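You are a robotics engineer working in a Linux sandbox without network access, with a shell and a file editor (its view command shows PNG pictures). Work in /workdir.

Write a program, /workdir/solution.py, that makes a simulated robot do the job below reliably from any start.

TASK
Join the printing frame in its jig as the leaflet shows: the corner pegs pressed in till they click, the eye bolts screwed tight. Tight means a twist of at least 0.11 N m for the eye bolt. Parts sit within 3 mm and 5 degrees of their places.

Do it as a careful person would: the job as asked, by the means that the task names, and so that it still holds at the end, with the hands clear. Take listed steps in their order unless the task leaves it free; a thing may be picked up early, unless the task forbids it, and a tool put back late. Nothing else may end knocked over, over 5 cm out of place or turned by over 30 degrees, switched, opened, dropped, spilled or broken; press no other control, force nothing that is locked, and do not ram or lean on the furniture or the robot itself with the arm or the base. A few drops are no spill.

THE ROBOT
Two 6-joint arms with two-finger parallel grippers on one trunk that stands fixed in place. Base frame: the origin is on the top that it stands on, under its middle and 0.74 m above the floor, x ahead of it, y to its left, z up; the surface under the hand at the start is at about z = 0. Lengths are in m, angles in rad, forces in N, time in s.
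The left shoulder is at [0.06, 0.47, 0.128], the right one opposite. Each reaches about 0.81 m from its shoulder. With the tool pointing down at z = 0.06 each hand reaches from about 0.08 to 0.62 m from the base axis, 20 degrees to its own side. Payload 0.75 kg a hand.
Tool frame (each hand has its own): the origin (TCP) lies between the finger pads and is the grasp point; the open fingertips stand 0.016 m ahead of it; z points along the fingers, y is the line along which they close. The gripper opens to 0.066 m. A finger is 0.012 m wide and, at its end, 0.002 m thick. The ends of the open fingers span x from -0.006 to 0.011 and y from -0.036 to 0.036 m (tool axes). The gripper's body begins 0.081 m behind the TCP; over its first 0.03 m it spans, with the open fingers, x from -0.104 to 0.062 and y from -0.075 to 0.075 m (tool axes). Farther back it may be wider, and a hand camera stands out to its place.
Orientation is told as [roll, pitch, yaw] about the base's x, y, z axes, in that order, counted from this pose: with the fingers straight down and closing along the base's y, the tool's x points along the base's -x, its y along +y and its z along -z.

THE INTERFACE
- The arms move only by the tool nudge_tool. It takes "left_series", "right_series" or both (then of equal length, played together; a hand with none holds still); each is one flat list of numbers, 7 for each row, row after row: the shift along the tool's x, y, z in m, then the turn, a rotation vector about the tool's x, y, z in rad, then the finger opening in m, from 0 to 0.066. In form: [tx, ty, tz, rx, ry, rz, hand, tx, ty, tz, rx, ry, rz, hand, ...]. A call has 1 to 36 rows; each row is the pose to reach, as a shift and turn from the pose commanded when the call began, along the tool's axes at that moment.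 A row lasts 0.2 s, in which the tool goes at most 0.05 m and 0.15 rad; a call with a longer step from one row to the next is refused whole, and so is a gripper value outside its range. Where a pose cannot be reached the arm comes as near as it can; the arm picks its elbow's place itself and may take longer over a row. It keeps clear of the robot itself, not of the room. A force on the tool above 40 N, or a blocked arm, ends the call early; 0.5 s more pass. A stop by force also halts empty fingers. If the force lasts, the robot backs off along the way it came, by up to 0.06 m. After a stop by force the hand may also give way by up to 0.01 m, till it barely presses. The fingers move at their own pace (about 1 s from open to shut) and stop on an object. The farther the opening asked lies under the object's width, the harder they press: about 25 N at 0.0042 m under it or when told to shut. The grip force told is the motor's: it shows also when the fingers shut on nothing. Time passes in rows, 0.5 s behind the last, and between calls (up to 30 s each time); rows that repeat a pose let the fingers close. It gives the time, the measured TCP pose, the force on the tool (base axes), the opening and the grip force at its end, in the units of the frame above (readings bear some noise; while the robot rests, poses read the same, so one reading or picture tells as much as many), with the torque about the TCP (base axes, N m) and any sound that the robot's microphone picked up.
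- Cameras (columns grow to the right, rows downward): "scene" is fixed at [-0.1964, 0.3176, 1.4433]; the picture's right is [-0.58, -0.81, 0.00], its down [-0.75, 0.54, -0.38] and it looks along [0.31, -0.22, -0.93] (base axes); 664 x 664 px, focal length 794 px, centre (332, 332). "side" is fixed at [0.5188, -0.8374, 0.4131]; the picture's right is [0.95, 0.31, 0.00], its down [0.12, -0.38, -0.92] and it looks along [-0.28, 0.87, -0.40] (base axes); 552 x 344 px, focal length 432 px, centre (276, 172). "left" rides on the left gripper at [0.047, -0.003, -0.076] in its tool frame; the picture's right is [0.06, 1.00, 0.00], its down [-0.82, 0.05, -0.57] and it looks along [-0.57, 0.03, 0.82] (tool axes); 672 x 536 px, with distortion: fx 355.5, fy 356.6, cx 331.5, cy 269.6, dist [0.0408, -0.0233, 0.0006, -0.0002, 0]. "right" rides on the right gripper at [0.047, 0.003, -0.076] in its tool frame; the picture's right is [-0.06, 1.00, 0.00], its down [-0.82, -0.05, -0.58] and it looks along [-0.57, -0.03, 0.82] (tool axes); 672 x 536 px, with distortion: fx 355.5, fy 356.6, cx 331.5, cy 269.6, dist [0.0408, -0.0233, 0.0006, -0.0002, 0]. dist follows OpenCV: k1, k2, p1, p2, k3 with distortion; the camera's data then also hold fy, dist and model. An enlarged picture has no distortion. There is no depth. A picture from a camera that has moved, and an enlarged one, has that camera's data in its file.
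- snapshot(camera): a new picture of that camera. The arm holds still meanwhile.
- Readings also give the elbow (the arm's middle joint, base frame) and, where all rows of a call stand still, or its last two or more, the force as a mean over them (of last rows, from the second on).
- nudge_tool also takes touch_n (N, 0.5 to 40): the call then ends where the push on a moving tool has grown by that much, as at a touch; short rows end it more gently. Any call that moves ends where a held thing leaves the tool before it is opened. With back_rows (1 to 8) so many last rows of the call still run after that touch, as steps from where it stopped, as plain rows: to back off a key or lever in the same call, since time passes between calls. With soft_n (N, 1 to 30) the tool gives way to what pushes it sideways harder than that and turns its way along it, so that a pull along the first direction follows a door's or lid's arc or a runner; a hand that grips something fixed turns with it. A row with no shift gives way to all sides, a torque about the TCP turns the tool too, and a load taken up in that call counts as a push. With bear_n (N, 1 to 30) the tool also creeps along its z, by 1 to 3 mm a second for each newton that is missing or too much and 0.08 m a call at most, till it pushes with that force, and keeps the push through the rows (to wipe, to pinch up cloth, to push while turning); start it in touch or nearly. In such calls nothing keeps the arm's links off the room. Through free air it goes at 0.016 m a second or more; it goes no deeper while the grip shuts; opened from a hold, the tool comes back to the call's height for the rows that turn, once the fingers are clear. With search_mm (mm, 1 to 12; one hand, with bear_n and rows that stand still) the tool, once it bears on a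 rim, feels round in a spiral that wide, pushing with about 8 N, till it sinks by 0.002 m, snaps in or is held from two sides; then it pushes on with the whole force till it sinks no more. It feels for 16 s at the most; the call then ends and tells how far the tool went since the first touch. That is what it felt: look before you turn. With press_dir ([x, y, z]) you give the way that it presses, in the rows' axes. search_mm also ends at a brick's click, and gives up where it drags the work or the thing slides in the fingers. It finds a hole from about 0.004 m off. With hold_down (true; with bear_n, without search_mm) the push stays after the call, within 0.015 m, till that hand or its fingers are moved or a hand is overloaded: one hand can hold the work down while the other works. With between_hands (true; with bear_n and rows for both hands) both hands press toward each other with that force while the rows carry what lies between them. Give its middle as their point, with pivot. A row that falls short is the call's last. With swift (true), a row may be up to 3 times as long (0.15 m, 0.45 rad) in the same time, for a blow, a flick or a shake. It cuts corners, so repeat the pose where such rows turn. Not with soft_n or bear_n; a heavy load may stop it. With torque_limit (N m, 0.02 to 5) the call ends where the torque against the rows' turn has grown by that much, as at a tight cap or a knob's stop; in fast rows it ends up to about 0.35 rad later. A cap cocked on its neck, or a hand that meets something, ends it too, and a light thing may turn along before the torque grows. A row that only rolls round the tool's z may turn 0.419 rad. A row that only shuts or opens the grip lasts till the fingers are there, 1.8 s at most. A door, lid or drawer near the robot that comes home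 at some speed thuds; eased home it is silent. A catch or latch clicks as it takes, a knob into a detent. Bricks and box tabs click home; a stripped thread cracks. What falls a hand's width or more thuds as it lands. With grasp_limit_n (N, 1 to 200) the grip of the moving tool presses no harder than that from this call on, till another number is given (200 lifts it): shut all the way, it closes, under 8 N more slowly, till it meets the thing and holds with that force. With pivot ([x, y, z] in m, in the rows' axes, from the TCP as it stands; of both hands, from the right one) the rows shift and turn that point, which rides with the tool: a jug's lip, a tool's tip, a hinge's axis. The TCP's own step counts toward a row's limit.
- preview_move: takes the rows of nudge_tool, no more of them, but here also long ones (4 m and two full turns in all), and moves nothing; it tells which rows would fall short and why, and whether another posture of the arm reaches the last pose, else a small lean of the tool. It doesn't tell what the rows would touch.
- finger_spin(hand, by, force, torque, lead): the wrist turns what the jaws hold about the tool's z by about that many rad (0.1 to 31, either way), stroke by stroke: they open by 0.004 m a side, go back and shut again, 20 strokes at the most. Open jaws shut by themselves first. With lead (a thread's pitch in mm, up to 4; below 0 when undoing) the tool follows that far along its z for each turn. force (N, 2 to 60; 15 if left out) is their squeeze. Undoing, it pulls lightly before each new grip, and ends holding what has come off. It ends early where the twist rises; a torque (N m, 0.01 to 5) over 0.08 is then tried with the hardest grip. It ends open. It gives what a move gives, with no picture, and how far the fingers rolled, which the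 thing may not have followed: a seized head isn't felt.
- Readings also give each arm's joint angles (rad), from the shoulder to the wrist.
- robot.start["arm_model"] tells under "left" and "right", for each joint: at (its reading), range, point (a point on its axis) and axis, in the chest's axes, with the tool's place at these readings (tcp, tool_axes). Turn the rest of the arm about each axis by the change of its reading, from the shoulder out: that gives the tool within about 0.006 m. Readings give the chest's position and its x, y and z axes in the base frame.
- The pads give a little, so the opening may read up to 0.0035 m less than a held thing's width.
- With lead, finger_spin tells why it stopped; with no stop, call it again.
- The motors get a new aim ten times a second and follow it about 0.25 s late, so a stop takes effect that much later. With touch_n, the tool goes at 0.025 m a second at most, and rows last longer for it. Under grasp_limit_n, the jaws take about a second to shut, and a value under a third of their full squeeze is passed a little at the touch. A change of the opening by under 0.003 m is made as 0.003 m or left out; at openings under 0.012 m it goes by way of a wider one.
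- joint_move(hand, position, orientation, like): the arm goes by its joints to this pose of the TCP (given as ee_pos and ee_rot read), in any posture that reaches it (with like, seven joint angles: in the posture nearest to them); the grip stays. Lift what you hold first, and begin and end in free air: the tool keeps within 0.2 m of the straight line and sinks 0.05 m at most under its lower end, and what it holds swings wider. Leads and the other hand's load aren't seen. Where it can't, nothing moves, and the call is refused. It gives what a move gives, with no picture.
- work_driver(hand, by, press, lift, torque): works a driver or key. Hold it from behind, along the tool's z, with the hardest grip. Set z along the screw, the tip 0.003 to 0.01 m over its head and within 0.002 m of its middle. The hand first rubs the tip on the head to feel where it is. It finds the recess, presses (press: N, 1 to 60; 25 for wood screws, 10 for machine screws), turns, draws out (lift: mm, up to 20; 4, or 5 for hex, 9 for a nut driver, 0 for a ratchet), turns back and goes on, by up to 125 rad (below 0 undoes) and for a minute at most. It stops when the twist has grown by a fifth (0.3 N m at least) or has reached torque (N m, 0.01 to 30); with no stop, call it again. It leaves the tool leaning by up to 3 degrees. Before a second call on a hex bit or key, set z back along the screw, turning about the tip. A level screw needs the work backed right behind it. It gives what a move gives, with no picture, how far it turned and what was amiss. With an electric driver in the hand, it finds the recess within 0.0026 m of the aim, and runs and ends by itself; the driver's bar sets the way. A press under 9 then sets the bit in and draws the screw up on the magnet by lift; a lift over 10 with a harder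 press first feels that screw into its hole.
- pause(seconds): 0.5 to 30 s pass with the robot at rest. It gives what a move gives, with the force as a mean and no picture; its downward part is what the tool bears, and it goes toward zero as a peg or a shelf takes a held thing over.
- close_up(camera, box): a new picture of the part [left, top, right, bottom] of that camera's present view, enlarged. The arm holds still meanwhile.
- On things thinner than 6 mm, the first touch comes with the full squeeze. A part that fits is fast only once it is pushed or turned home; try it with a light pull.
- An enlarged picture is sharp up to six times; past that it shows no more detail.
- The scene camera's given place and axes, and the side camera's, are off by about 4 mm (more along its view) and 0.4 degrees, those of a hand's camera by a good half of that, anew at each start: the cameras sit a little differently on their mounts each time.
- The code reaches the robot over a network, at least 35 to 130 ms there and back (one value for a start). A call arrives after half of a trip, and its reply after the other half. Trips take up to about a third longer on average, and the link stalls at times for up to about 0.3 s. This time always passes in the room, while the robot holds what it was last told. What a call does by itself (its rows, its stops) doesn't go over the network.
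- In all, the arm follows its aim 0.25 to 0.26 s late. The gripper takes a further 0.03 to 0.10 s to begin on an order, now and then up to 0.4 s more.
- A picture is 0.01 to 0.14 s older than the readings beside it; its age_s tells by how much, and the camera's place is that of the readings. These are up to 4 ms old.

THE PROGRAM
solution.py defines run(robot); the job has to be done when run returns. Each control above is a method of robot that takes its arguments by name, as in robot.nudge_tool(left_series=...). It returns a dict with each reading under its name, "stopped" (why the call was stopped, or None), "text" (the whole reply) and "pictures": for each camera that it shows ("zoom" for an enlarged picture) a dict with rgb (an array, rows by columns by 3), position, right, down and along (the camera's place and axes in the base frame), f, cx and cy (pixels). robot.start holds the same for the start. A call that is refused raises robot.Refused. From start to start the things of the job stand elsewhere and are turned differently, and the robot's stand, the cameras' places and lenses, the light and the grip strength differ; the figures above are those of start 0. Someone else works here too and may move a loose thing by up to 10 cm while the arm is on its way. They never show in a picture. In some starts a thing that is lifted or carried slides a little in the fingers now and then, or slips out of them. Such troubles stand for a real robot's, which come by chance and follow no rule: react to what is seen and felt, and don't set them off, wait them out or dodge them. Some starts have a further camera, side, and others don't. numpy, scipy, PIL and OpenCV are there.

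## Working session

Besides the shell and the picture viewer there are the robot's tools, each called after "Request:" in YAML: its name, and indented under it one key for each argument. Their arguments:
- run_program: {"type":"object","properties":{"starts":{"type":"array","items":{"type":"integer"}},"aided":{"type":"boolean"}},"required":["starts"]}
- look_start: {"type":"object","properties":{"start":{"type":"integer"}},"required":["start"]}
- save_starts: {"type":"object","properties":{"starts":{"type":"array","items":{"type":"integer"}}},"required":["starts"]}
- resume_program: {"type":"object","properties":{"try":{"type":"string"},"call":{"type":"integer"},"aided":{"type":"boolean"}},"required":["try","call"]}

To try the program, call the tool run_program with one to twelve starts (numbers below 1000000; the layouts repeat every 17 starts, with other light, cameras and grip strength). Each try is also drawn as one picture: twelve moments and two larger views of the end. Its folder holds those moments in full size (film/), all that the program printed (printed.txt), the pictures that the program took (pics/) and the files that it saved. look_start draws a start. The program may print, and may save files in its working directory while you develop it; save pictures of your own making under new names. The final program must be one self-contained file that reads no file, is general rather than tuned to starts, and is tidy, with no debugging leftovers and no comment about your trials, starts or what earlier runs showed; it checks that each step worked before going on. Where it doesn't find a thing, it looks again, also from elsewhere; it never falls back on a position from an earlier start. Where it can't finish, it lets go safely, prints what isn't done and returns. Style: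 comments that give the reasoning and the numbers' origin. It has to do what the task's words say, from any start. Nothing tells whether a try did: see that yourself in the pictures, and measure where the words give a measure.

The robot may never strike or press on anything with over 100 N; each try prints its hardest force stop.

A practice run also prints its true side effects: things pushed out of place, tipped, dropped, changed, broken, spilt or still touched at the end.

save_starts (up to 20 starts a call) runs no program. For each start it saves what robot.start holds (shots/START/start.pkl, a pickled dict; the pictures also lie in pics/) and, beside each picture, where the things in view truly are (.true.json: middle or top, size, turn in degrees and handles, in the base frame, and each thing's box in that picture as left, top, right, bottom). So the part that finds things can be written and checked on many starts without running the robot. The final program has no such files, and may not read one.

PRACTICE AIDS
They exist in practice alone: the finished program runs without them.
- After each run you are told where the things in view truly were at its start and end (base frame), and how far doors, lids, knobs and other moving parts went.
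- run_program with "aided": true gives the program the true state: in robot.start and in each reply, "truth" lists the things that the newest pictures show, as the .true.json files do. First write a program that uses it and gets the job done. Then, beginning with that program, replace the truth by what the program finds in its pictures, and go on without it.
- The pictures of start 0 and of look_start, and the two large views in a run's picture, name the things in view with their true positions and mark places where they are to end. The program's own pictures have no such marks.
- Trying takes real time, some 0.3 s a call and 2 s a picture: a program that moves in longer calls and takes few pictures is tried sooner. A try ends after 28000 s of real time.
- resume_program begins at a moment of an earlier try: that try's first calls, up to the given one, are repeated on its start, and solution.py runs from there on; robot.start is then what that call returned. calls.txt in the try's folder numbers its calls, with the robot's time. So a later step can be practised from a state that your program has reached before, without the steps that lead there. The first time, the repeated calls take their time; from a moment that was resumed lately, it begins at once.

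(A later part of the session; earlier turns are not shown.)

```bash
cd /workdir/dev; sed -n 150,185p parts/d_shapes.py; cat parts/e_find.py parts/f_locate.py parts/g_room.py
```

```text
    difference of logarithms, and larger differences count for little more.
    """

    def __init__(self, view, middle, radius, cell, width, contrast):
        self.cell, zoom, half = cell, view.scale(middle) * cell, int(radius / cell)
        pixels = view.project(middle) + ground_grid((-half, -half), (half, half), 1)[..., :2] * zoom
        self.seen = view.sample(pixels)[1]
        colours = np.mean([view.sample(pixels + 0.4 * zoom * way[:2])[0] for way in circle(4)], 0)
        super().__init__(colours, view.focal / zoom, (view.centre - pixels[0, 0]) / zoom, view.T)
        # Hidden pixels become black and white in turn, which leaves a median alone.
        chequer = np.indices(colours.shape)[:2].sum(0) % 2 * 255
        ground = cv2.medianBlur(np.where(self.seen[..., None], colours, chequer).astype(np.uint8),
                                int(width / cell) | 1)
        r, g, b = np.moveaxis(np.log((colours + 8) / (ground + 8.0)), -1, 0)
        pattern = np.stack([(r + g + b) / 3, 1.5 * (r - g), (r + g) / 2 - b], -1)
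        self.pattern = np.tanh(pattern / contrast).astype(np.float32) * self.seen[..., None]


def revolved(profile, spacing):
    """Rows of [point, normal times area] all over a body of revolution about z."""
    rows = []
    for a, b in zip(np.array(profile), np.array(profile)[1:]):
        steps = int(np.ceil(norm(b - a) / spacing))
        for z, r in a + np.outer(np.arange(steps) + 0.5, b - a) / steps:
            n = circle(int(np.ceil(2 * np.pi * r / spacing)))
            dz, dr = (b - a) / steps * 2 * np.pi * r / len(n)
            rows.append(np.c_[n * r + Z * z, n * dz - Z * dr])
    return np.vstack(rows)


class SmallPart(Shape):
    """A peg or a bolt. It may lie any way, so it is sought by drawing it whole, in a few kinds
    of shading, and comparing their best blend with the picture."""

    def __init__(self, solids, black):
        super().__init__(solids, black=black)

# ---------------------------------------------------------------- finding things in a plan view

LEVEL = np.array([0.003, 0.003, 1e-5, 1e-5, 1e-5, 0.03])  # slack of a thing that lies flat
SMALL = ("peg", "bolt")
STOCK = {"peg holder": 1, "dark bar": 1, "pale bar": 1, "short bar": 2, "bolt holder": 1,
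         "peg": 4, "bolt": 2}


class Thing:
    def __init__(self, kind, T, merit=1.0):
        self.kind, self.T, self.shape = kind, T, SHAPES[kind]
        self.merit = merit  # how well its shape suited the pictures
        self.views = []  # pictures of it since it last moved
        self.mounted = False  # whether it is in its place in the frame

    @property
    def middle(self):
        return carry(self.T, self.shape.middle)

    def distance(self, points):
        return self.shape.distance(carry(inv(self.T), points))

    def overlaps(self, other):
        return other.distance(carry(self.T, self.shape.corners)).min() < -0.005

    def bodies(self):
        return [carry(self.T, solid.corners) for solid in self.shape.solids]


class Tones:
    """A plan view's pixels sorted by colour against the green bench, which takes out the cast.

    In natural logarithms, wood is 0.5 to 0.8 warmer (red over blue) and 0.3 to 0.55 redder (red
    over green) than the bench; grey things are 0.1 to 0.2 redder; shadows keep the bench's hue.
    """

    def __init__(self, plan):
        self.plan, self.cell = plan, plan.eye[2] / plan.focal
        seen = plan.hidden == 0
        r, g, b = np.moveaxis(np.log(blur(plan.rgb.astype(np.float32), 1.2) + 6), -1, 0)
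        light, red, warm = (r + g + b) / 3, r - g, r - b
        sparse = [a[::5, ::5][seen[::5, ::5]] for a in (light, red, warm)]
        bench = sparse[1] < np.percentile(sparse[1], 8) + 0.12
        self.light, self.red, self.warm = (a - np.median(s[bench])
                                           for a, s in zip((light, red, warm), sparse))
        self.wood = seen & (self.warm > 0.33) & (self.red > 0.17)
        self.white = seen & (self.light > 0.1) & (self.red > 0.1) & (self.warm < 0.33)

    def pixels(self, length):
        return max(1, int(round(length / self.cell)))

    def blobs(self, mask, least, most):
        """Middles and masks' labels of the blobs whose area (m^2) is in that range."""
        _, labels, stats, middles = cv2.connectedComponentsWithStats(mask.astype(np.uint8))
        area = stats[:, cv2.CC_STAT_AREA] * self.cell ** 2
        keep = [i for i in np.argsort(-area) if i and least < area[i] < most]
        return middles[keep], keep, labels

    def rings(self, field, inner, outer, order):
        """How well a field of directions (times order) points outward in a ring round each pixel."""
        n = self.pixels(outer) + 1
        spot = ground_grid((-n, -n), (n + 1, n + 1), 1) @ (1, 1j, 0) * self.cell
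        band = (abs(spot) > inner) & (abs(spot) < outer)
        ring = band * np.exp(1j * order * np.angle(spot)) / band.sum()
        return sum(cv2.filter2D(part(field), -1, part(ring)) for part in (np.real, np.imag))

    def peaks(self, score, least, apart):
        highest = cv2.dilate(score, np.ones((self.pixels(apart),) * 2, np.uint8))
        rows, columns = np.nonzero((score > least) & (score >= highest))
        return np.c_[columns, rows][np.argsort(-score[rows, columns])]


def find_jig(tones):
    """Match a stencil of the board, with its green stops and a bare rim, to the wood."""
    cell, plan, shape = 0.003, tones.plan, SHAPES["jig"]
    grid = ground_grid((-0.05, -0.6), (0.75, 0.6), cell, BOARD)
    wood = cv2.remap(tones.wood.astype(np.float32), plan.project(grid).astype(np.float32), None, 1)
    spots = ground_grid((-0.2, -0.2), (0.2, 0.2), cell, BOARD)
    best = (0, None)
    for yaw in rad(np.arange(-180, 0, 3)):  # this half turn keeps the jig's y away from the robot
        local = spots @ turn(Z * yaw)
        board = shape.solids[0].distance(local - 0.001 * Z)
        stencil = (board < 0) - 2.0 * ((board > 0) & (board < 0.009))
        stencil[shape.distance(local + 0.008 * Z) < 0] = -2
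        score = cv2.matchTemplate(wood, stencil.astype(np.float32), cv2.TM_CCORR)
        _, value, _, (u, v) = cv2.minMaxLoc(score / (stencil > 0).sum())
        if value > best[0]:
            best = (value, flat(*(grid[v, u] - spots[0, 0]), yaw))
    if best[0] > 0.5:
        T, met, _ = fit_edges(shape, best[1], [plan], LEVEL * 2, (0.006, 0.004, 0.002, 0.0012, 0.001))
        if met > 0.35:
            return Thing("jig", T)


def find_leaflet(tones):
    """The big white card, by its lower edge, which stands on the bench. It slopes at 54 degrees."""
    _, keep, labels = tones.blobs(grow(tones.white, tones.pixels(0.003)), 0.02, 0.4)
    for label in keep:
        hull = cv2.convexHull(cv2.findNonZero((labels == label).astype(np.uint8)))
        corners = tones.plan.on_plane(cv2.approxPolyDP(hull, tones.pixels(0.008), True)[:, 0], 0)
        sides = [(a, b) for a, b in zip(corners, np.roll(corners, 1, 0))
                 if 0.2 < norm(a - b) < 0.5 and abs(unit(a - b)[1]) > 0.9]
        if sides and corners[:, 0].min() > 0.3:  # the pale floor lies nearer than that
            a, b = sorted(min(sides, key=lambda side: side[0][0] + side[1][0]), key=lambda p: p[1])
            return Thing("leaflet", flat(*(a + b) / 2, heading(a - b)) @ pose(turn(X * rad(54))))


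def find_holes(tones):
    """Pixels where the picture gets lighter outward all round a hole's rim, with wood beyond."""
    slope = cv2.Sobel(tones.light, -1, 1, 0) + 1j * cv2.Sobel(tones.light, -1, 0, 1)
    score = tones.rings(slope / (np.abs(slope) + 0.3), 0.003, 0.006, 1)
    score *= tones.rings(tones.wood.astype(np.complex64), 0.008, 0.011, 0) > 0.6
    return tones.peaks(score, 0.3, 0.016)


def find_wood(tones, floor, kinds):
    """Bars and holders: two holes at the right distance suggest one, its edges must confirm it."""
    plan, holes, found = tones.plan, find_holes(tones), []
    for kind in kinds:
        shape = SHAPES[kind]
        half, height = shape.holes[0, [0, 2]]
        top = np.outer(np.linspace(-0.8, 0.8, 30), X * half) + Z * shape.corners[:, 2].max()
        top = np.vstack([top + 0.01 * Y, top - 0.01 * Y])
        for pair in ((a, b) for i, a in enumerate(holes) for b in holes[:i]):
            a, b = plan.on_plane(pair, height)
            z = floor((a + b) / 2)
            a, b = plan.on_plane(pair, height + z)
            if abs(norm(a - b) - 2 * half) > 0.005:
                continue
            T = flat(*((a + b) / 2)[:2], z, heading(a - b))
            at = plan.project(carry(T, top)).T[::-1]
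            if (ndimage.map_coordinates(tones.wood, at, order=0).mean() < 0.85
                    or any(t.distance(carry(T, top)).min() < 0.002 for t in found)):
                continue
            # The further holes tell the dark bar from the pale one, the holder from a short bar.
            inside, beside = (ndimage.map_coordinates(
                tones.light, plan.project(carry(T, shape.holes[:, :3] + step)).T[::-1], order=0)
                for step in (0, 0.01 * X))
            if (beside - inside)[2:].min(initial=1) < 0.25:
                continue
            T, met, _ = fit_edges(shape, T, [plan], LEVEL)
            if met > 0.63:
                found.append(Thing(kind, T, met / 0.6))
    return found


def small_spots(tones):
    """Pixels where a bolt may be (a ring of edges: its eye), and where a peg or a bolt on edge
    may be (a dark spot that is greyer than its ground), the likeliest first."""
    plan, seen = tones.plan, tones.plan.hidden == 0
    eyes = tones.rings(edge_field(plan.rgb, plan.hidden), 0.0075, 0.015, 2)
    chequer = np.indices(seen.shape).sum(0) % 2 * 255
    light = np.clip(128 + 60 * tones.light, 0, 255)
    ground = cv2.medianBlur(np.where(seen, light, chequer).astype(np.uint8), tones.pixels(0.05) | 1)
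    odd = np.minimum(np.abs(light - ground) / 60, 0.7) * (tones.red > 0.03) * (tones.warm < 0.3) * seen
    return tones.peaks(eyes, 0.2, 0.03), tones.peaks(blur(odd, tones.pixels(0.006)), 0.08, 0.03)


def find_small(tones, floor, wanted, others):
    """Pegs and bolts on their sides; wanted tells how many of each. Doubtful ones come, too."""
    plan, found = tones.plan, []
    eyes, spots = small_spots(tones)
    for kind, pixels, leaning in (("bolt", eyes, False), ("peg", spots, False), ("bolt", spots, False),
                                  ("peg", spots, True), ("bolt", [*eyes[:2], *spots], True)):
        shape = SHAPES[kind]
        for pixel in pixels[:12]:
            sure = [t for t in found if t.merit > 1]
            head = plan.on_plane(pixel, floor(plan.on_plane(pixel, 0.014)) + shape.HEAD_HEIGHT)
            if (sum(t.kind == kind for t in sure) < wanted[kind]
                    and all(t.distance(head) > 0.01 for t in sure)):
                thing = Thing(kind, *shape.find([plan], head, leaning))
                if not any(thing.overlaps(other) for other in others):
                    found.append(thing)
    things = []
    for thing in sorted(found, key=lambda t: -t.merit):
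        if thing.merit > 0.6 and all(norm(thing.middle - t.middle) > 0.018 for t in things):
            things.append(thing)
    return things


# ---------------------------------------------------------------- where a hand really is
# From here on a hand's pose has its origin midway between the fingers' ends, and the room's
# frame is that of the plan view, which lies a centimetre or so off the robot's own.

TIP = shift((0.0025, 0, 0.0167))  # the fingers' ends in the tool frame, from their outline
OFF_AXIS = shift(X * TIP[0, 3])  # from the wrist's roll axis to the middle of the fingers' ends


class Fingers:
    """The two wedge-shaped fingers, as measured from their outline at several openings."""
    middle = np.array([0.0445, 0, -0.0927])  # fits turn about the camera's seat

    def __init__(self, opening):
        self.sides = [(way, Y * way * (opening / 2 - 0.0002)) for way in (1, -1)]

    def edges(self, eye):
        lines = np.array([[(3.5, 0, 0), (-3.5, 0, 0), Z],
                          [(-7.5, 0.7, -7), (-19.3, 4, -39.7), -X],
                          [(6.5, 5.3, -7.8), (13.8, 21.5, -44.3), Y + Z]]) / 1000
        rows = np.vstack([line_edge(a + side, b + side, unit(outward), norm(a - b) / 16)
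                          for way, side in self.sides for a, b, outward in lines * (1, way, 1)])
        return np.c_[rows, np.ones(len(rows))]

    def bodies(self):
        corners = np.array([(5, 0, 0), (-5, 0, 0), (5, 2, 0), (-36, 8.5, -86), (21, 4.5, -45),
                            (16, 27, -55), (24, 40, -75), (0, 40, -90)]) / 1000
        return [corners * (1, way, 1) + side for way, side in self.sides]


class Ground:
    """The bench and the jig's board as the scene camera saw them: a map to find a camera by."""

    def __init__(self, plan, jig):
        self.plan, self.jig = plan, jig

    def board_distance(self, points):
        local = carry(inv(self.jig.T), points)[..., :2]
        return (np.abs(local) - self.jig.shape.solids[0].half[:2]).max(-1)

    def height(self, points):
        return BOARD * (self.board_distance(points) < 0)

    def matches(self, view, cell, reach):
        """Rows of [a point of the ground, its pixel in the view, a 2 x 2 weight]."""
        height = view.eye[2]
        middle, half = (view.eye + view.T[:3, 2] * height)[:2], 0.08 + height
        grid = ground_grid(middle - half, middle + half, cell)
        outside = self.board_distance(grid)
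        grid[outside < 0, 2] = BOARD
        usable = (np.abs(outside - 0.006) > 0.008) & (norm(grid - view.eye, axis=-1) < 4 * height)
        patterns = []
        for source in (self.plan, view):
            colours, seen = source.softened(0.4 * cell * source.focal / source.eye[2]).look_at(grid)
            patterns.append(colours)
            usable &= seen
        rows = []
        for i, j, offset, weight in match_patches(*(grain(p, usable) for p in patterns), usable, reach):
            seen_at = grid[i, j] + np.r_[offset * cell, 0]
            rows.append(np.r_[grid[i, j], view.project(seen_at), weight.ravel() / cell])
        return np.reshape(rows, (-1, 9))

    def locate(self, view, slack):
        """Correct view.T, which may be off by slack (m at the ground). Gives the pose's
        information matrix, or None if too little of the ground was recognised."""
        start, fine = view.T, max(0.0007, view.eye[2] / 230)
        prior = np.r_[[slack] * 3, [slack / 0.2] * 3]
        passes = [(0.0016, int(slack / 0.0016) + 2)] * int(slack > 0.006) + [(fine, 8), (fine, 3)]
        for cell, reach in passes:
            rows = self.matches(view, cell, reach)
            if len(rows) < 10:
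                break
            points, weight = rows[:, :3], rows[:, 5:].reshape(-1, 2, 2) / 0.12
            for width in np.geomspace(3 * reach, 1.5, 9):
                seen = view.on_plane(rows[:, 3:5], points[:, 2:])
                ray = seen - view.eye
                slide = np.eye(3)[:2] - ray[:, :2, None] / ray[:, 2:, None] * Z
                J = weight @ np.concatenate([slide, np.cross(ray[:, None], slide)], 2)
                miss = (weight @ (points - seen)[:, :2, None])[..., 0]
                w = 0.25 / (1 + (miss ** 2).sum(1) / width ** 2) ** 2  # patches overlap fourfold
                information = np.einsum("n,nki,nkj", w, J, J)
                pull = np.einsum("n,nki,nk", w, J, miss) + gap(view.T, start) / prior ** 2
                view.T = nudged(view.T, np.linalg.solve(information + np.diag(prior ** -2), pull))
            if (norm(miss, axis=1) < 2.5).sum() < 8:
                break
        else:
            return information
        view.T = start


# ---------------------------------------------------------------- what is known of the room

class Setback(Exception):
    """A step didn't work; it may be tried again."""


class Room:
    def __init__(self, shoulders):
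        self.jig = self.ground = None
        self.things = []
        self.fixed = [Thing("mast", pose(turn(-Y * rad(14))))]
        self.fixed += [Thing("stand", shift(shoulder * (1, 1, 0))) for shoulder in shoulders]
        self.low, self.high = np.full(2, -np.inf), np.full(2, np.inf)

    def of_kind(self, *kinds):
        return [thing for thing in self.things if thing.kind in kinds]

    def lacking(self):
        return {kind: count - len(self.of_kind(kind)) for kind, count in STOCK.items()}

    def bodies(self, above=0.0, things=None):
        """Convex parts of everything, or of these things, as far as they rise above that height.
        The jig's board counts as ground."""
        bodies = [body for t in ([self.jig] + self.fixed + self.things if things is None else things)
                  for body in t.bodies()[t is self.jig:]]
        return [np.maximum(body, (-9, -9, above)) for body in bodies if body[:, 2].max() > above]

    def sight(self, view, thing):
        """The view with what may stand in front of the thing blanked out."""
        points = carry(thing.T, thing.shape.balls[::3, :3])
        steps = np.geomspace(0.004, norm(view.eye - thing.middle), 30)[:, None]
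        rays = points + steps[..., None] * unit(view.eye - points)
        others = [t for t in [self.jig] + self.fixed + self.things
                  if t is not thing and (t.distance(rays) < 0.004 + 0.1 * steps).any()]
        return view.without(self.bodies(thing.middle[2] + 0.002, others), 1)

    def chart(self, plan):
        """Learn the fixed things from a plan of the whole bench."""
        tones = Tones(plan)
        self.jig, leaflet = find_jig(tones), find_leaflet(tones)
        if self.jig is None or leaflet is None:
            raise Setback("the jig or the leaflet isn't to be seen")
        # The camera's told height may be 1 % off; the jig's size shows by how much. Its eased
        # edges make it look 2 mm farther away than it is.
        depth = np.r_[unit(plan.eye - self.jig.middle) * 0.03, 0, 0, 0]
        T = self.jig.shape.fit(self.jig.T, [plan], np.c_[np.diag(LEVEL), depth])[0]
        plan.T = shift(-Z * (T[2, 3] + 0.002)) @ plan.T
        self.jig.T = self.jig.shape.fit(shift(-Z * T[2, 3]) @ T, [plan], LEVEL)[0]
        self.fixed.append(leaflet)
        self.ground = Ground(plan, self.jig)

    def finish_chart(self, doubtful):
        """Whatever else is big and not green is clutter, such as the ink tub."""
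        plan = self.ground.plan.without(self.bodies() + [b for t in doubtful for b in t.bodies()], 4)
        self.ground.plan, tones = plan, Tones(plan.without(self.jig.bodies(), 8))
        # The walls aren't mapped, so the arms stay over the ground that the job's things cover.
        corners = np.vstack([b for t in self.things + doubtful for b in t.bodies()])[:, :2]
        fixed = np.vstack(self.bodies())[:, :2]
        self.low = np.minimum(corners.min(0) - 0.12, fixed.min(0))
        self.high = np.maximum(corners.max(0) + (0.03, 0.12), fixed.max(0) - 0.01)
        for pixel in tones.blobs(shrink(tones.wood | tones.white, tones.pixels(0.01)), 0.001, 0.03)[0]:
            spot = plan.on_plane(pixel, 0.07) * (1, 1, 0)
            if spot[0] > 0.1:
                self.fixed.append(Thing("clutter", shift(spot)))

    def spot(self, plan):
        """Look in a plan for the things that are lacking. Gives doubtful finds, best first."""
        plan = plan.without(self.bodies(), 1)
        tones, lacking = Tones(plan), self.lacking()
        wood = find_wood(tones, self.ground.height, [k for k in STOCK if lacking[k] and k not in SMALL])
        self.adopt(wood)
        plan.hide(self.bodies(0.01), 1)
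        small = find_small(tones, self.ground.height, lacking, self.things + [self.jig])
        self.adopt([thing for thing in small if thing.merit > 1])
        for thing in wood + small:
            thing.views = [plan]
        return [thing for thing in small if thing not in self.things]

    def adopt(self, things):
        for thing in sorted(things, key=lambda t: -t.merit):
            if self.lacking()[thing.kind]:
                self.things.append(thing)

    def clearance(self, balls, but=(), floor=0.0):
        """The least gap between balls (rows of x, y, z, radius) and anything in the room."""
        points, radii = balls[:, :3], balls[:, 3]
        gaps = [points[:, 2] - floor, (self.high - points[:, :2]).min(1) + 0.02,
                (points[:, :2] - self.low).min(1) + 0.02]
        least = min((g - radii).min() for g in gaps)
        for thing in self.fixed + self.things + [self.jig]:
            near = norm(points - thing.middle, axis=1) - radii < thing.shape.radius + least
            if near.any() and thing not in but:
                least = min(least, (thing.distance(points[near]) - radii[near]).min())
        return least
```

```bash
cd /workdir/dev; cat parts/h_arm.py parts/i_look.py
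```

```text
# ---------------------------------------------------------------- moving an arm

OPEN = 0.066
HOVER = 0.045  # the hand stops this far above a thing or a place, to look
STIFFNESS = np.array([300, 260, 200, 150, 130, 40])  # N m/rad, from the joints' give under a push
FOLDED = np.array([0, -0.25, 1.85, 0, 1.55, 0])  # the hand 0.28 m out and 0.2 m up, pointing down


def above(T, height=HOVER):
    return shift(Z * height) @ T


class TrueChain:
    """The arm as it really stands in the room: the nominal chain with 18 small errors.

    These are six joint offsets, the stretch of two links, the shift and tilt of its base and of
    its fingertips. SPREAD is how large each may be; together they leave some 0.2 mm unexplained.
    """
    SPREAD = np.array([15, 7, 5, 45, 35, 45, 4, 4, 10, 10, 1.5, 5, 7, 1.2, 0.3, 1.2, 3, 3]) / 1000

    def __init__(self, chain, errors):
        self.errors, self.chain = errors, copy.copy(chain)
        self.chain.upper, self.chain.fore = chain.upper * (1 + errors[6]), chain.fore * (1 + errors[7])
        self.base = nudged(shift(chain.shoulder), np.r_[errors[8:13], 0]) @ shift(-chain.shoulder)
        self.tip = nudged(TIP, np.r_[errors[13:], 0])

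    def hand(self, q):
        return self.base @ self.chain.tool(q + self.errors[:6]) @ self.tip

    def solve(self, T):
        q = self.chain.solve(inv(self.base) @ T @ inv(self.tip))
        return None if q is None else wrap(q - self.errors[:6])


@functools.lru_cache
def hand_balls(opening):
    """Points on the fingers and balls round the gripper, its two cameras and the wrist."""
    fingers = [(x * (0.005 + 0.36 * d), way * (opening / 2 + y), -d, 0)
               for d in (0, 0.006, 0.012, 0.019, 0.027, 0.04, 0.06) for y in (0.1 * d, 0.002 + 0.45 * d)
               for x in (-1, 0, 1) for way in (1, -1)]
    body = [(0, y, -0.112, 0.03) for y in (-0.055, 0, 0.055)]
    body += [(0.045, 0, -0.108, 0.022), (-0.05, 0, -0.13, 0.03), (-0.09, 0, -0.132, 0.031),
             (0, 0, -0.16, 0.045), (0, 0, -0.215, 0.045)]
    return np.array(fingers + body)


def moved_balls(T, balls):
    return np.c_[carry(T, balls[:, :3]), balls[:, 3]]


class Arm:
    """Joint angles q are as read; poses are the fingertips' true ones in the room."""

    def __init__(self, robot, side):
        start = robot.start
        self.robot, self.side, self.room = robot, side, None
        self.chain = Chain(start["arm_model"][side], np.array(start["chest position"]))
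        self.true = TrueChain(self.chain, 0 * TrueChain.SPREAD)
        self.doubt = np.diag(TrueChain.SPREAD ** 2)
        self.inward = -np.sign(self.chain.shoulder[1])
        self.note(start)
        self.aim, self.trim, self.opening = self.q, np.zeros((2, 6)), OPEN
        self.width_bias = self.read("width") - OPEN
        self.held, self.in_hand = None, np.eye(4)
        view = View.of(start["pictures"][side])
        view.T = self.told_mount = inv(self.chain.tool(self.q)) @ view.T
        # The camera sits some millimetres off its told place; the fingers in its picture show where.
        fingers = fit_edges(Fingers(OPEN), TIP, [view], [0.003] * 3 + [0.004] * 3,
                            (0.01, 0.006, 0.003, 0.0015, 0.001, 0.0006))[0]
        self.mount = inv(fingers) @ view.T

    # ---- readings

    def note(self, reply):
        self.reply = reply
        T = pose(Rotation.from_euler("xyz", self.read("ee_rot")).as_matrix() @ DOWN, self.read("ee_pos"))
        coarse = self.chain.joints(self.read("joint angles"))
        fine = self.chain.solve(T, coarse)  # the pose is read more finely than the angles
        self.q = coarse if fine is None or np.abs(fine - coarse).max() > 0.2 else fine
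        return reply

    def read(self, name):
        return np.array(self.reply[f"{self.side}_{name}"])

    @property
    def hand(self):
        return self.true.hand(self.q)

    @property
    def width(self):
        return max(0.0, float(self.read("width") - self.width_bias))

    def balls(self, q, opening=None):
        """Balls that cover the hand and the arm."""
        _, joints, _ = self.chain.frames(q)
        links = np.vstack([np.linspace(joints[1], joints[2], 5)[2:], np.linspace(joints[2], joints[3], 6)])
        return np.vstack([moved_balls(self.true.hand(q), hand_balls(round(max(self.opening, self.width) if opening is None else opening, 3))),
                          np.c_[carry(self.true.base, links), np.full(len(links), 0.045)]])

    # ---- looking

    def look(self):
        """A picture from this hand. The ground in it shows where the hand truly is."""
        view = View.of(self.robot.snapshot(camera=self.side)["pictures"][self.side])
        q = self.chain.solve(view.T @ inv(self.told_mount), self.q)
        self.q = self.q if q is None else q
        view.T = self.hand @ self.mount
        view.hide([carry(self.hand, b) for b in Fingers(self.width).bodies()], 2)
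        held = [carry(self.hand @ self.in_hand, self.held.shape.corners)] if self.held else []
        # The errors drift a little with posture and load.
        self.doubt += np.diag(np.minimum(TrueChain.SPREAD / 50, 0.0004) ** 2)
        J = self.sensitivity()
        slack = 3 * np.sqrt(np.diag(J @ self.doubt @ J.T) @ (1, 1, 1, 0.02, 0.02, 0.02))
        for reach in (np.clip(slack, 0.005, 0.04), 0.02):
            bare = view.without(self.room.bodies() + held, 5)
            information = self.room.ground.locate(bare, reach)
            if information is not None:
                self.learn(bare.T, inv(information) + np.diag(np.repeat([0.0001, 0.0007], 3) ** 2))
                break
        view.T = self.hand @ self.mount
        return view

    def sensitivity(self):
        """How the camera's pose changes with each of the arm's errors."""
        chains = [TrueChain(self.chain, self.true.errors + step) for step in np.eye(len(self.doubt)) * 1e-5]
        return np.array([gap(self.hand @ self.mount, c.hand(self.q) @ self.mount) for c in chains]).T / 1e-5

    def learn(self, camera, noise):
        """Correct the arm's errors by one sighting of its camera (an iterated Kalman step)."""
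        before = self.true.errors
        for _ in range(3):
            J = self.sensitivity()
            gain = self.doubt @ J.T @ inv(J @ self.doubt @ J.T + noise)
            miss = gap(self.hand @ self.mount, camera) + J @ (self.true.errors - before)
            self.true = TrueChain(self.chain, before + gain @ miss)
        self.doubt -= gain @ J @ self.doubt

    # ---- moving

    def lead(self, q, way):
        """How far the aims must lie beyond q: by the sag under gravity and, for a joint that is to
        move (way 1 or -1), by its friction's dead band. Both were read off slow moves to and fro;
        the trim learns what differs on the day."""
        _, joints, _ = self.chain.frames(q)
        out, fore = norm((joints[3] - joints[1])[:2]), norm((joints[3] - joints[2])[:2])
        sag = np.array([0, -0.037 * out, -0.035 * fore, 0, 0, 0])
        band = np.array([0.0022, 0.005 + 0.017 * out, 0.0065, 0.0025, 0.0025, 0.002])
        return sag + self.trim[0] + way * (band + self.trim[1])

    def send(self, aims, **options):
        """Send rows; they count from the pose last commanded, which is self.aim's."""
        origin, series = inv(self.chain.tool(self.aim)), []
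        for aim in aims:
            step = origin @ self.chain.tool(aim)
            series += [*step[:3, 3], *rotvec(step), self.opening]
        self.note(self.robot.nudge_tool(**{f"{self.side}_series": [float(x) for x in series]}, **options))
        self.aim = aims[-1]
        if self.reply["stopped"] or "bear_n" in options:  # then the robot has moved its own aim
            self.aim = self.q + self.lead(self.q, 0)
        return self.reply

    def reach(self, T):
        q = self.true.solve(T)
        if q is None or self.chain.margin(q) < 0.02 or np.abs(q - self.q).max() > 4:
            raise Setback(f"the {self.side} arm can't reach there")
        return q

    def follow(self, path):
        """Go through joint angles in free air. Rows end a millimetre or two off their aim."""
        aims = [q + self.lead(q, 0) for q in path]
        for k in range(0, len(aims), 36):
            if self.send(aims[k:k + 36])["stopped"]:
                raise Setback(f"the {self.side} arm was stopped: {self.reply['stopped']}")

    def step(self, T, free=True, push=0.0):
        """A short move by the joints, which repeats to 0.5 mm. A joint that is nearly right is
        aimed at the middle of its dead band, where it rests. Misses in free air teach the trim.

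        To push down at T (N), each joint is aimed on by as much as it will give under that load.
        """
        goal = self.reach(T)
        tool, joints, axes = self.chain.frames(goal)
        goal -= push * np.cross(axes, tool[:3, 3] - joints)[:, 2] / STIFFNESS
        way = np.sign(goal - self.q) * (np.abs(goal - self.q) > (0.0008, 0.0012, 0.0015, 0.002, 0.002, 0.002))
        aim = goal + self.lead(goal, way)
        tool = self.chain.tool(aim)
        try:
            self.note(self.robot.joint_move(
                hand=self.side, position=tool[:3, 3].tolist(),
                orientation=Rotation.from_matrix(tool[:3, :3] @ DOWN).as_euler("xyz").tolist(),
                like=np.insert(aim * self.chain.sign, 2, 0).tolist()))
        except self.robot.Refused as refusal:
            raise Setback(f"the {self.side} arm refuses a move: {refusal}") from None
        self.aim = aim
        if free:
            self.trim += np.clip(goal - self.q, -0.008, 0.008) * np.array([0.3 * way ** 2, 0.07 * way])

    def settle(self, T, within=0.0004):
        """Step to T until the readings agree. Sideways errors count most."""
        for _ in range(7):
            self.step(T)
            if norm(gap(self.hand, T) * (1, 1, 0.4, 0.02, 0.02, 0.08)) < within:
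                break

    def grip(self, opening, **options):
        self.opening = float(np.clip(opening, 0, OPEN))
        self.send([self.aim] * 2, **options)
        return self.width

    def sweep(self, goal, lift=0.0, pull=0.0):
        """Joint angles on the way to goal, eased, and raised and drawn in along the middle."""
        t = np.linspace(0, 1, 41)[:, None]
        bulge = lift * np.array([0, -1, 0, 0, 1, 0]) + pull * np.array([0, -1, 1.1, 0, -0.1, 0])
        path = self.q + (goal - self.q) * t * t * (3 - 2 * t) + bulge * (1 - (2 * t - 1) ** 4)
        tools = [self.chain.tool(q) for q in path]
        steps = np.array([gap(a, b) for a, b in zip(tools, tools[1:])])
        # At the fastest, a row goes 0.036 m or 0.11 rad, well within the limits.
        rows = np.r_[0, np.cumsum(np.max([norm(steps[:, :3], axis=1) / 0.036, norm(steps[:, 3:], axis=1) / 0.11,
                                          np.abs(np.diff(path, axis=0)).max(1) / 0.15], 0))]
        pace = np.convolve(np.ones(int(rows[-1]) + 1), np.ones(4))
        at = np.cumsum(pace) / pace.sum() * rows[-1]
        return np.array([np.interp(at, rows, column) for column in path.T]).T

    def sweep_balls(self, path):
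        """For each point of the path, the balls of the arm and of what it holds."""
        load = self.held.shape.balls if self.held else np.zeros((0, 4))
        return np.array([np.vstack([self.balls(q), moved_balls(self.true.hand(q) @ self.in_hand, load)])
                         for q in path])

    def route(self, goal):
        """The lowest path to those joint angles that keeps 15 mm from everything, less near its
        ends; failing that, one that keeps 5 mm."""
        ways = sorted(itertools.product((0.02, 0.06, 0.12, 0.2, 0.35), (0, 0.15, -0.15, 0.35, -0.35, 0.6)),
                      key=lambda way: 4 * way[0] + abs(way[1]))
        tight = min(0, self.room.clearance(self.sweep_balls([self.q])[0]) - 0.001)
        for margin, (lift, pull) in itertools.product((0.015, 0.005), ways):
            path = np.vstack([self.q, self.sweep(goal, lift, pull)])
            balls = self.sweep_balls([path[-1], *path, *(path[1:] + path[:-1]) / 2])
            ahead, behind = (norm(balls[..., :3] - end[:, :3], axis=-1) for end in balls[:2])
            balls[..., 3] += np.minimum(margin, np.minimum(ahead / 8, tight + behind / 8))
            if self.chain.margin(path) > 0.02 and self.room.clearance(balls.reshape(-1, 4)) > 0:
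                return path[1:]
        raise Setback(f"the {self.side} arm finds no clear way")

    def travel(self, T):
        goal = self.true.solve(T)
        if goal is None:
            raise Setback(f"the {self.side} arm can't reach there")
        self.follow(self.route(goal))
        self.step(T)

    def ease(self, T):
        """How much leeway the joints have at the pose T; below 0 it can't be used.

        A straight elbow (0.2 rad) and a straight wrist can't be steered finely.
        """
        q = self.true.solve(T)
        return -1.0 if q is None else min(self.chain.margin(q) - 0.08, q[2] - 0.45, q[4] - 0.3)

    def fold(self, waist=0.0):
        """Draw the hand up and in, then swing it; at 0 it is out of the other arm's reach."""
        for angle in (self.q[0], waist):
            if np.abs(self.q - np.r_[angle, FOLDED[1:]]).max() > 0.1:
                self.follow(self.sweep(np.r_[angle, FOLDED[1:]], 0.05 * (angle != waist)))

    def lower(self, T, pace=0.003):
        """Go straight down to T in steps, or until something holds the hand up; a step then
        presses with 10 to 20 N. Gives how far above T the hand has stayed."""
        height = self.hand[2, 3] - T[2, 3]
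        for aimed in np.linspace(height, 0, 2 + int(max(height, 0) / pace))[1:]:
            self.step(shift(Z * aimed) @ T, free=False)
            height = self.hand[2, 3] - T[2, 3]
            if self.read("force")[2] > max(2.5, 12 - 3000 * (height - aimed)):
                break
        return height

    def push(self, T, force):
        """Push down from where the hand has got to, over or under T."""
        self.step(above(T, self.hand[2, 3] - T[2, 3]), False, force)

    def bear(self, force, **options):
        down = -Z @ self.chain.tool(self.aim)[:3, :3]
        return self.send([self.aim] * 3, bear_n=force, press_dir=down.tolist(), **options)

    def rise(self, by):
        self.step(shift(Z * by) @ self.hand, free=False)


# ---------------------------------------------------------------- looking about

def upright(spot, yaw, tilt=0.0, lean=0.0):
    """A hand's pose. At yaw 0 its camera is toward the robot; tilt lowers the camera's side."""
    return pose(turn(Z * yaw) @ DOWN @ turn(-Y * tilt) @ turn(X * lean), spot)


class Lookout:
    """Keeps track of the things, with the scene camera and both hands."""

    def __init__(self, robot):
        self.robot, self.whole = robot, View.of(robot.start["pictures"]["scene"])
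        self.arms = [Arm(robot, side) for side in ("left", "right")]
        self.room = Room([arm.chain.shoulder for arm in self.arms])
        for arm in self.arms:
            arm.room = self.room
            arm.rise(0)  # from here on its aim is known

    def use(self, arm):
        """Only one arm is over the work at a time."""
        for other in self.arms:
            if other is not arm:
                other.fold()

    def scene(self, box, margin):
        """A part of the scene camera's view, enlarged, with the arms and that margin blanked out."""
        view = View.of(self.robot.close_up(camera="scene", box=box.tolist())["pictures"]["zoom"])
        view.T[:3, 3] = self.whole.eye
        for arm in self.arms:
            balls = arm.balls(arm.q)
            view.hide([ball[:3] + circle(10) * (1.1 * ball[3] + margin) for ball in balls if ball[3]])
            view.hide([carry(arm.hand, body) for body in Fingers(arm.width).bodies()],
                      int(margin * view.scale(arm.hand[:3, 3])))
        return view

    def views(self, arm, thing):
        """The thing as the hand's camera and the scene camera see it; each mends the other's
        poor sense of depth. A box of 112 pixels is enlarged six times."""
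        size = self.whole.hidden.shape[::-1]
        half = max(56, (thing.shape.radius + 0.02) * self.whole.scale(thing.middle))
        centre = np.clip(self.whole.project(thing.middle), half, np.subtract(size, half))
        return [self.room.sight(view, thing)
                for view in (arm.look(), self.scene(np.r_[centre - half, centre + half], 0.0015))]

    def survey(self):
        """A plan of the whole bench at 0.6 mm a pixel, from nine enlarged pictures.

        Meanwhile the arms swing back behind the bench's edge, inward since a wall may be near.
        """
        for arm in self.arms:
            arm.fold(2.7 * arm.inward)
            arm.follow(arm.sweep(np.array([2.7 * arm.inward, 0.2, 1.3, 0, 1.6, 0])))
        plan = plan_view(self.whole.eye, (-0.06, -0.8), (0.8, 0.86), 0.0006)
        size = np.tile(self.whole.hidden.shape[::-1], 2)
        for corner in itertools.product((0, 0.328, 0.655), repeat=2):
            paste(plan, self.scene(np.r_[corner, np.add(corner, 0.345)] * size, 0.022))
        for arm in self.arms:
            arm.fold()
        return plan

    def calibrate(self, arm):
        """A few looks at the ground with the wrist set differently tell an arm's errors apart."""
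        self.use(arm)
        waist = heading(self.room.jig.middle - arm.chain.shoulder)
        for out, swing_by, yaw, tilt in ((0.36, 0, 0, 0), (0.3, 0.3, 1.4, -0.5), (0.45, 0.2, -0.6, 0.3)):
            angle = waist + swing_by * arm.inward
            spot = arm.chain.shoulder * (1, 1, 0) + turn(Z * angle) @ (out, 0, 0.1)
            arm.travel(upright(spot, angle + yaw * arm.inward, tilt))
            arm.look()
```

```bash
cd /workdir/dev; cat parts/j_plan.py parts/k_handle.py
```

```text
# ---------------------------------------------------------------- planning a move

SWUNG = 0.45  # at this angle to the fingers a held bolt's tip shows past its collar
Hold = collections.namedtuple("Hold", "cost arm grasp width opening goal release")


def tilt_of(T):
    return between(T[:3, 2], -Z)


def swing_angle(in_hand):
    """How far a held bolt points away from the fingers' line, about their closing line."""
    return np.arctan2(-in_hand[0, 2], -in_hand[2, 2])


def swung(in_hand, angle=SWUNG):
    """The held bolt turned to that angle about the two spots that the fingers pinch."""
    in_hand = in_hand @ flat(0, 0, EyeBolt.HEAD, np.pi * (in_hand[1, 0] < 0))
    return in_hand @ pose(turn(X * (angle - swing_angle(in_hand)))) @ shift(-Z * EyeBolt.HEAD)


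class Planner:
    """Chooses the arm, the grasp and, where no one grasp serves at both ends, a stopover.

    A grasp is the hand's pose in the thing's axes. The wrist can't lie flat on the bench, so a
    peg or bolt is stood up by taking it with the hand tilted one way and tilting it the other.
    """

    def __init__(self, room, arms, thing):
        self.room, self.arms, self.thing, self.shape = room, arms, thing, thing.shape

    def grasps(self, T):
        """(cost, grasp, width) for the thing resting at T."""
        if self.thing.kind not in SMALL:
            for along, yaw, tilt in itertools.product((0, 0.02, -0.02, 0.04, -0.04), (0, np.pi),
                                                      (0, 0.25, -0.25, 0.5, -0.5)):
                yield 12 * abs(along), upright((along, 0, 0.009), yaw, tilt), WIDTH
            return
        floor = carry(T, self.shape.corners)[:, 2].min()
        turns = rad(range(0, 360, 30 if abs(T[2, 2]) > 0.9 else 180))
        for (along, askew, width, cost), yaw, tilt in itertools.product(self.shape.SITES, turns, self.shape.TILTS):
            H = upright(carry(T, Z * along), heading(T[:3, 2]) + askew + yaw, tilt)
            # The fingertips pass its axis as far as their lower corner allows, or just barely.
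            depth = (H[2, 3] - floor - 0.0018 - 0.005 * abs(np.sin(tilt))) / np.cos(tilt)
            yield cost, inv(T) @ H @ shift(Z * min(depth, 0.002 if askew > 1 else 0.005)), width
            if depth > 0.003 and abs(tilt) < 0.4:
                yield cost + 1, inv(T) @ H @ shift(Z * 0.001), width

    def final_grasp(self, hold, goal):
        """A bolt that is to stand will be swung in line with the fingers. For that they must hold
        the rim of its eye squarely, 3 mm from their ends or more; else None."""
        if self.thing.kind != "bolt" or goal[2, 2] < 0.9:
            return hold.grasp
        eye = carry(inv(hold.grasp), Z * self.shape.HEAD)
        if abs(hold.grasp[2, 1]) < 0.05 and norm(eye + 0.005 * Z) < 0.002:
            return inv(swung(inv(hold.grasp)))

    def strain(self, arm, H):
        """How awkward a pose of the hand is; infinite where it can't be had."""
        ease = min(arm.ease(H), arm.ease(above(H))) if tilt_of(H) < 1.08 else -1
        return np.inf if ease < 0 else tilt_of(H) ** 2 + 1.5 * max(0, 0.3 - ease)

    def opening(self, hold, T, gaps):
        """The widest opening that has room at T, of those that leave these gaps a side; or None."""
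        for opening in hold.width + 2 * np.array(gaps):
            low, high = (hold.arm.balls(hold.arm.true.solve(at @ hold.grasp), opening) for at in (T, above(T)))
            if self.room.clearance(np.vstack([low, high + (0, 0, 0, 0.004)]), [self.thing]) > 0.001:
                return opening

    def takes(self, T, choices):
        """Those of the holds in choices that can take the thing at T, with their openings."""
        for hold in choices:
            cost = hold.cost + self.strain(hold.arm, T @ hold.grasp)
            opening = cost < np.inf and self.opening(hold, T, (0.007, 0.004, 0.002))
            if opening:
                yield hold._replace(cost=cost + 0.002 / (opening - hold.width), opening=opening)

    def leaves(self, goals, choices):
        """Those that can leave it at one of the goals, each with the goal that suits it best."""
        for hold in choices:
            grasp = self.final_grasp(hold, goals[0])
            costs = [] if grasp is None else [self.strain(hold.arm, goal @ grasp) for goal in goals]
            for k in np.argsort(costs)[:np.isfinite(costs).sum()]:
                release = self.opening(hold._replace(grasp=grasp), goals[k], (0.005, 0.003))
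                if release:
                    yield hold._replace(cost=hold.cost + costs[k] + 0.5 * norm(gap(hold.grasp, grasp)[3:]),
                                        goal=goals[k], release=release)
                    break

    def holds(self, T, arms):
        return [Hold(cost, arm, grasp, width, 0, None, 0)
                for cost, grasp, width in self.grasps(T) for arm in arms]

    def direct(self, goals, arms):
        """The best hold that takes the thing to one of the goals with one of these arms, or None."""
        holds = self.takes(self.thing.T, self.holds(self.thing.T, arms))
        return min(self.leaves(goals, holds), key=lambda hold: hold.cost, default=None)

    def vacant(self, T):
        """Whether the thing would lie flat at T, and apart from the others."""
        balls = moved_balls(T, self.shape.balls)
        outside = self.room.ground.board_distance(balls[:, :3])
        # Only a bar may stop over on the jig, in the lane between the long bars' places.
        lane = np.abs(carry(inv(self.room.jig.T), balls[:, :3])[:, 1]).max() < 0.04
        if outside.min() < 0.015 and not (lane and outside.max() < 0.01 and self.thing.kind not in SMALL):
            return False
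        return self.room.clearance(balls, [self.thing, self.room.jig], floor=-1) > 0.015

    def stopover(self, firsts, resting, goals=None, arms=()):
        """The best of the holds in firsts that lays the thing down, turned like resting, on a
        spot from which one of the arms could take it on to one of the goals; or None."""
        level = self.shape.at_rest()
        legs = [(list(firsts), resting)]
        if goals is not None:
            legs.append((list(self.leaves(goals, self.holds(level, arms))), level))
        grid = ground_grid((0.07, self.room.low[1] + 0.1), (0.5, self.room.high[1] - 0.1), 0.02)
        spots = np.array([flat(x, y, self.room.ground.height((x, y, 0)), 0) for x, y, _ in grid.reshape(-1, 3)])
        spots = np.concatenate([spots @ flat(0, 0, 0, yaw) for yaw in rad(range(0, 360, 15))])
        # A quick first ranking: the wrist is at ease 0.25 to 0.53 m from the shoulder.
        rank = 0.3 * norm(spots[:, :3, 3] - self.thing.middle, axis=1)
        for holds, T in legs:
            costs = [np.full(len(spots), np.inf)]
            for hold in holds:
                wrist = (spots @ (T @ hold.grasp @ (0, 0, -0.22, 1)))[:, :3] - hold.arm.chain.shoulder
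                excess = np.maximum(np.abs(norm(wrist, axis=1) - 0.39) - 0.14, 0)
                costs.append(np.where(excess < 0.06, hold.cost + tilt_of(T @ hold.grasp) ** 2 + 8 * excess, np.inf))
            rank += np.min(costs, 0)
        found = []
        for spot in spots[np.argsort(rank)[:np.isfinite(rank).sum()]]:
            if self.vacant(spot @ level):
                onward = [min((h.cost for h in self.takes(spot @ T, holds)), default=np.inf) for holds, T in legs[1:]]
                if sum(onward) < np.inf:
                    best = sorted(self.leaves([spot @ resting], legs[0][0]), key=lambda hold: hold.cost)[:1]
                    found += [hold._replace(cost=hold.cost + sum(onward)) for hold in best]
            if len(found) == 4:
                break
        return min(found, key=lambda hold: hold.cost, default=None)

    def resting(self, T):
        """The pose T brought to the origin and down to the ground, heading along x."""
        if self.thing.kind != "bolt":
            return self.shape.at_rest()
        T = pose(turn(-Z * heading(T[:3, 2])) @ T[:3, :3]) @ shift(-Z * self.shape.HEAD)
        return above(T, -carry(T, self.shape.corners)[:, 2].min())

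    def by_stopover(self, goals, arms):
        T = self.thing.T
        return self.stopover(self.takes(T, self.holds(T, self.arms)), self.resting(T), goals, arms)


# ---------------------------------------------------------------- handling a thing

class Handler(Lookout):
    def examine(self, arm, thing):
        """Look at a thing that rests, and correct its pose."""
        views, shape = self.views(arm, thing), thing.shape
        slack = LEVEL + (thing.kind in SMALL) * np.array([0, 0, 0.001, 0.07, 0.07, 0.1])
        T, merit, _ = shape.fit(thing.T, views, slack)
        if merit < 0.9 and thing.kind in SMALL:
            T, merit = shape.find(views, carry(thing.T, Z * shape.HEAD), True)
        if merit < 0.8:
            raise Setback(f"a {thing.kind} isn't where it was")
        if norm(carry(T, shape.middle) - thing.middle) < 0.003 and thing.views and thing.kind in SMALL:
            T = shape.fit(T, thing.views + views, slack)[0]
        thing.T = T

    def take(self, thing, plan):
        """Pick the thing up by the hold that plan() chooses, and lift it."""
        for _ in range(3):
            hold, before = plan(), thing.T
            if hold is None:
                raise Setback(f"there is no way to move a {thing.kind}")
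            arm = hold.arm
            self.use(arm)
            arm.opening = hold.opening
            arm.travel(above(thing.T @ hold.grasp))
            self.examine(arm, thing)
            if thing.kind == "peg":  # its roll means nothing, so the grasp keeps the old one
                thing.T = pose(swing(before[:3, 2], thing.T[:3, 2]) @ before[:3, :3], thing.T[:3, 3])
            if np.abs(gap(before @ hold.grasp, thing.T @ hold.grasp) / np.repeat([0.003, 0.15], 3)).max() < 1:
                break
        else:
            raise Setback(f"a {thing.kind} won't lie still")
        H = thing.T @ hold.grasp
        if thing.kind in SMALL:  # keep the planned tilt, which has room
            H[:3, :3] = turn(Z * gap(before, thing.T)[5]) @ (before @ hold.grasp)[:3, :3]
        arm.step(above(H, 0.025))
        arm.settle(above(H, 0.019), 0.001)
        if arm.lower(above(H, 0.003), 0.006) > 0.004:
            raise Setback(f"something is in the way beside a {thing.kind}")
        arm.settle(H)
        width = arm.grip(0)
        if abs(width - hold.width) > 0.0035:
            arm.grip(hold.opening)
            raise Setback(f"the fingers missed a {thing.kind}")
        arm.held, arm.in_hand = thing, inv(arm.hand) @ thing.T
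        arm.in_hand[1, 3] -= (arm.in_hand @ hold.grasp)[1, 3]  # the fingers centre it
        self.room.things.remove(thing)
        thing.views = []
        arm.rise(0.012)
        arm.step(above(H))
        return hold

    def check_hold(self, arm):
        """See how the held thing sits now: it may have slid down or tipped between the fingers."""
        thing, shape = arm.held, arm.held.shape
        if arm.width < 0.002:
            raise Setback(f"a {thing.kind} has slipped out")
        thing.T = arm.hand @ arm.in_hand
        views = self.views(arm, thing)
        H, fits = arm.hand, []
        axes, lever = H[:3, :3].T, thing.middle - H[:3, 3]
        basis = np.block([[axes, 0 * axes], [np.cross(axes, lever), axes]]).T * shape.GRIPPED
        for tip, drop in itertools.product((0, 0.07, -0.07, 0.15, -0.15, 0.25, -0.25), (0, 0.004, 0.008)):
            start = above(H, -drop) @ pose(turn(Y * tip * (1 + (thing.kind in SMALL)))) @ arm.in_hand
            fits.append(shape.fit_held(start, views, basis))
            if fits[0][1] > (0.95 if thing.kind in SMALL else 1.4):
                break
        thing.T, thing.merit, _ = shape.fit_held(max(fits, key=lambda fit: fit[1])[0], views, basis)
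        arm.in_hand = inv(H) @ thing.T

    def bring(self, hold):
        """Carry the held thing over its goal, the right way up even if it has tipped in the hand."""
        arm = hold.arm
        for _ in range(3):
            arm.travel(above(hold.goal @ hold.grasp))
            self.check_hold(arm)
            hold = hold._replace(grasp=inv(arm.in_hand))
            if between(arm.held.T[:3, 2], hold.goal[:3, 2]) < 0.08:
                return
            if not list(Planner(self.room, self.arms, arm.held).leaves([hold.goal], [hold])):
                break
        raise Setback(f"a {arm.held.kind} has tipped in the fingers")

    def insert(self, arm, goal, depth):
        """Lower a held peg or bolt by depth into its hole; on the rim, feel round for it."""
        for _ in range(3):
            H = goal @ inv(arm.in_hand)
            if norm(gap(arm.hand, H)[3:]) > 0.15:
                break
            arm.step(above(H, depth + 0.007))
            arm.settle(above(H, depth + 0.003), 0.0006)
            if arm.lower(H) > depth - 0.004 and arm.held.kind == "peg":
                arm.bear(6, search_mm=4)
            if arm.hand[2, 3] - H[2, 3] < depth - 0.004:
                return
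            arm.step(above(H, depth + 0.008), free=False)
            self.check_hold(arm)
        raise Setback(f"a {arm.held.kind} won't go into its hole")

    def seat_bar(self, arm, goal):
        """Lower a bar between the jig's stops, which leave it a millimetre all round.

        Where one end catches, the bar tips in the fingers; it is then eased toward its low end,
        and the caught end is tried to either side. Pressed down, it comes level by itself.
        """
        R, place = (goal @ inv(arm.in_hand))[:3, :3], goal

        def hand_at(T):
            return pose(T[:3, :3] @ goal[:3, :3].T @ R, (T @ inv(arm.in_hand))[:3, 3])

        arm.step(above(hand_at(goal), STOP - BOARD + 0.008))
        arm.settle(above(hand_at(goal), STOP - BOARD + 0.003), 0.0006)
        for aside in np.array([0, 1, -1, 2, -2, 0, 1, -1, 3, -3, 0]) * 0.0008:
            left = arm.lower(above(hand_at(place), -0.001))
            self.check_hold(arm)
            slope = arm.held.T[2, 0]
            if arm.held.T[2, 3] - goal[2, 3] < 0.003 and abs(slope) < 0.025:
                return
            high = np.sign(slope) * (abs(slope) > 0.025)  # which end is up
            place = goal @ flat(-0.0012 * high, aside / (1 + abs(high)), 0, high * aside / 0.18)
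            arm.step(above(hand_at(place), left + 0.003), free=False)
        raise Setback(f"a {arm.held.kind} won't go into the jig")

    def let_go(self, arm, opening):
        thing, arm.held = arm.held, None
        thing.T = arm.hand @ arm.in_hand
        self.room.things.append(thing)
        arm.grip(opening)
        H = arm.hand
        for height in (0.008, 0.02, HOVER):
            arm.step(above(H, height), free=False)

    def lay_down(self, hold):
        arm, thing = hold.arm, hold.arm.held
        H = hold.goal @ hold.grasp
        arm.travel(above(H))
        arm.step(above(H, 0.02))
        arm.lower(H, 0.004)
        self.let_go(arm, hold.release)
        thing.T = hold.goal
        self.examine(arm, thing)

    def fetch(self, thing, goals, arms):
        """Bring the thing over one of the goals, by way of stopovers if need be."""
        planner = Planner(self.room, self.arms, thing)
        for _ in range(4):
            hold = self.take(thing, lambda: planner.direct(goals, arms) or planner.by_stopover(goals, arms))
            if any(hold.goal is goal for goal in goals):
                return hold
            self.lay_down(hold)
        raise Setback(f"a {thing.kind} can't be brought to its place")
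```

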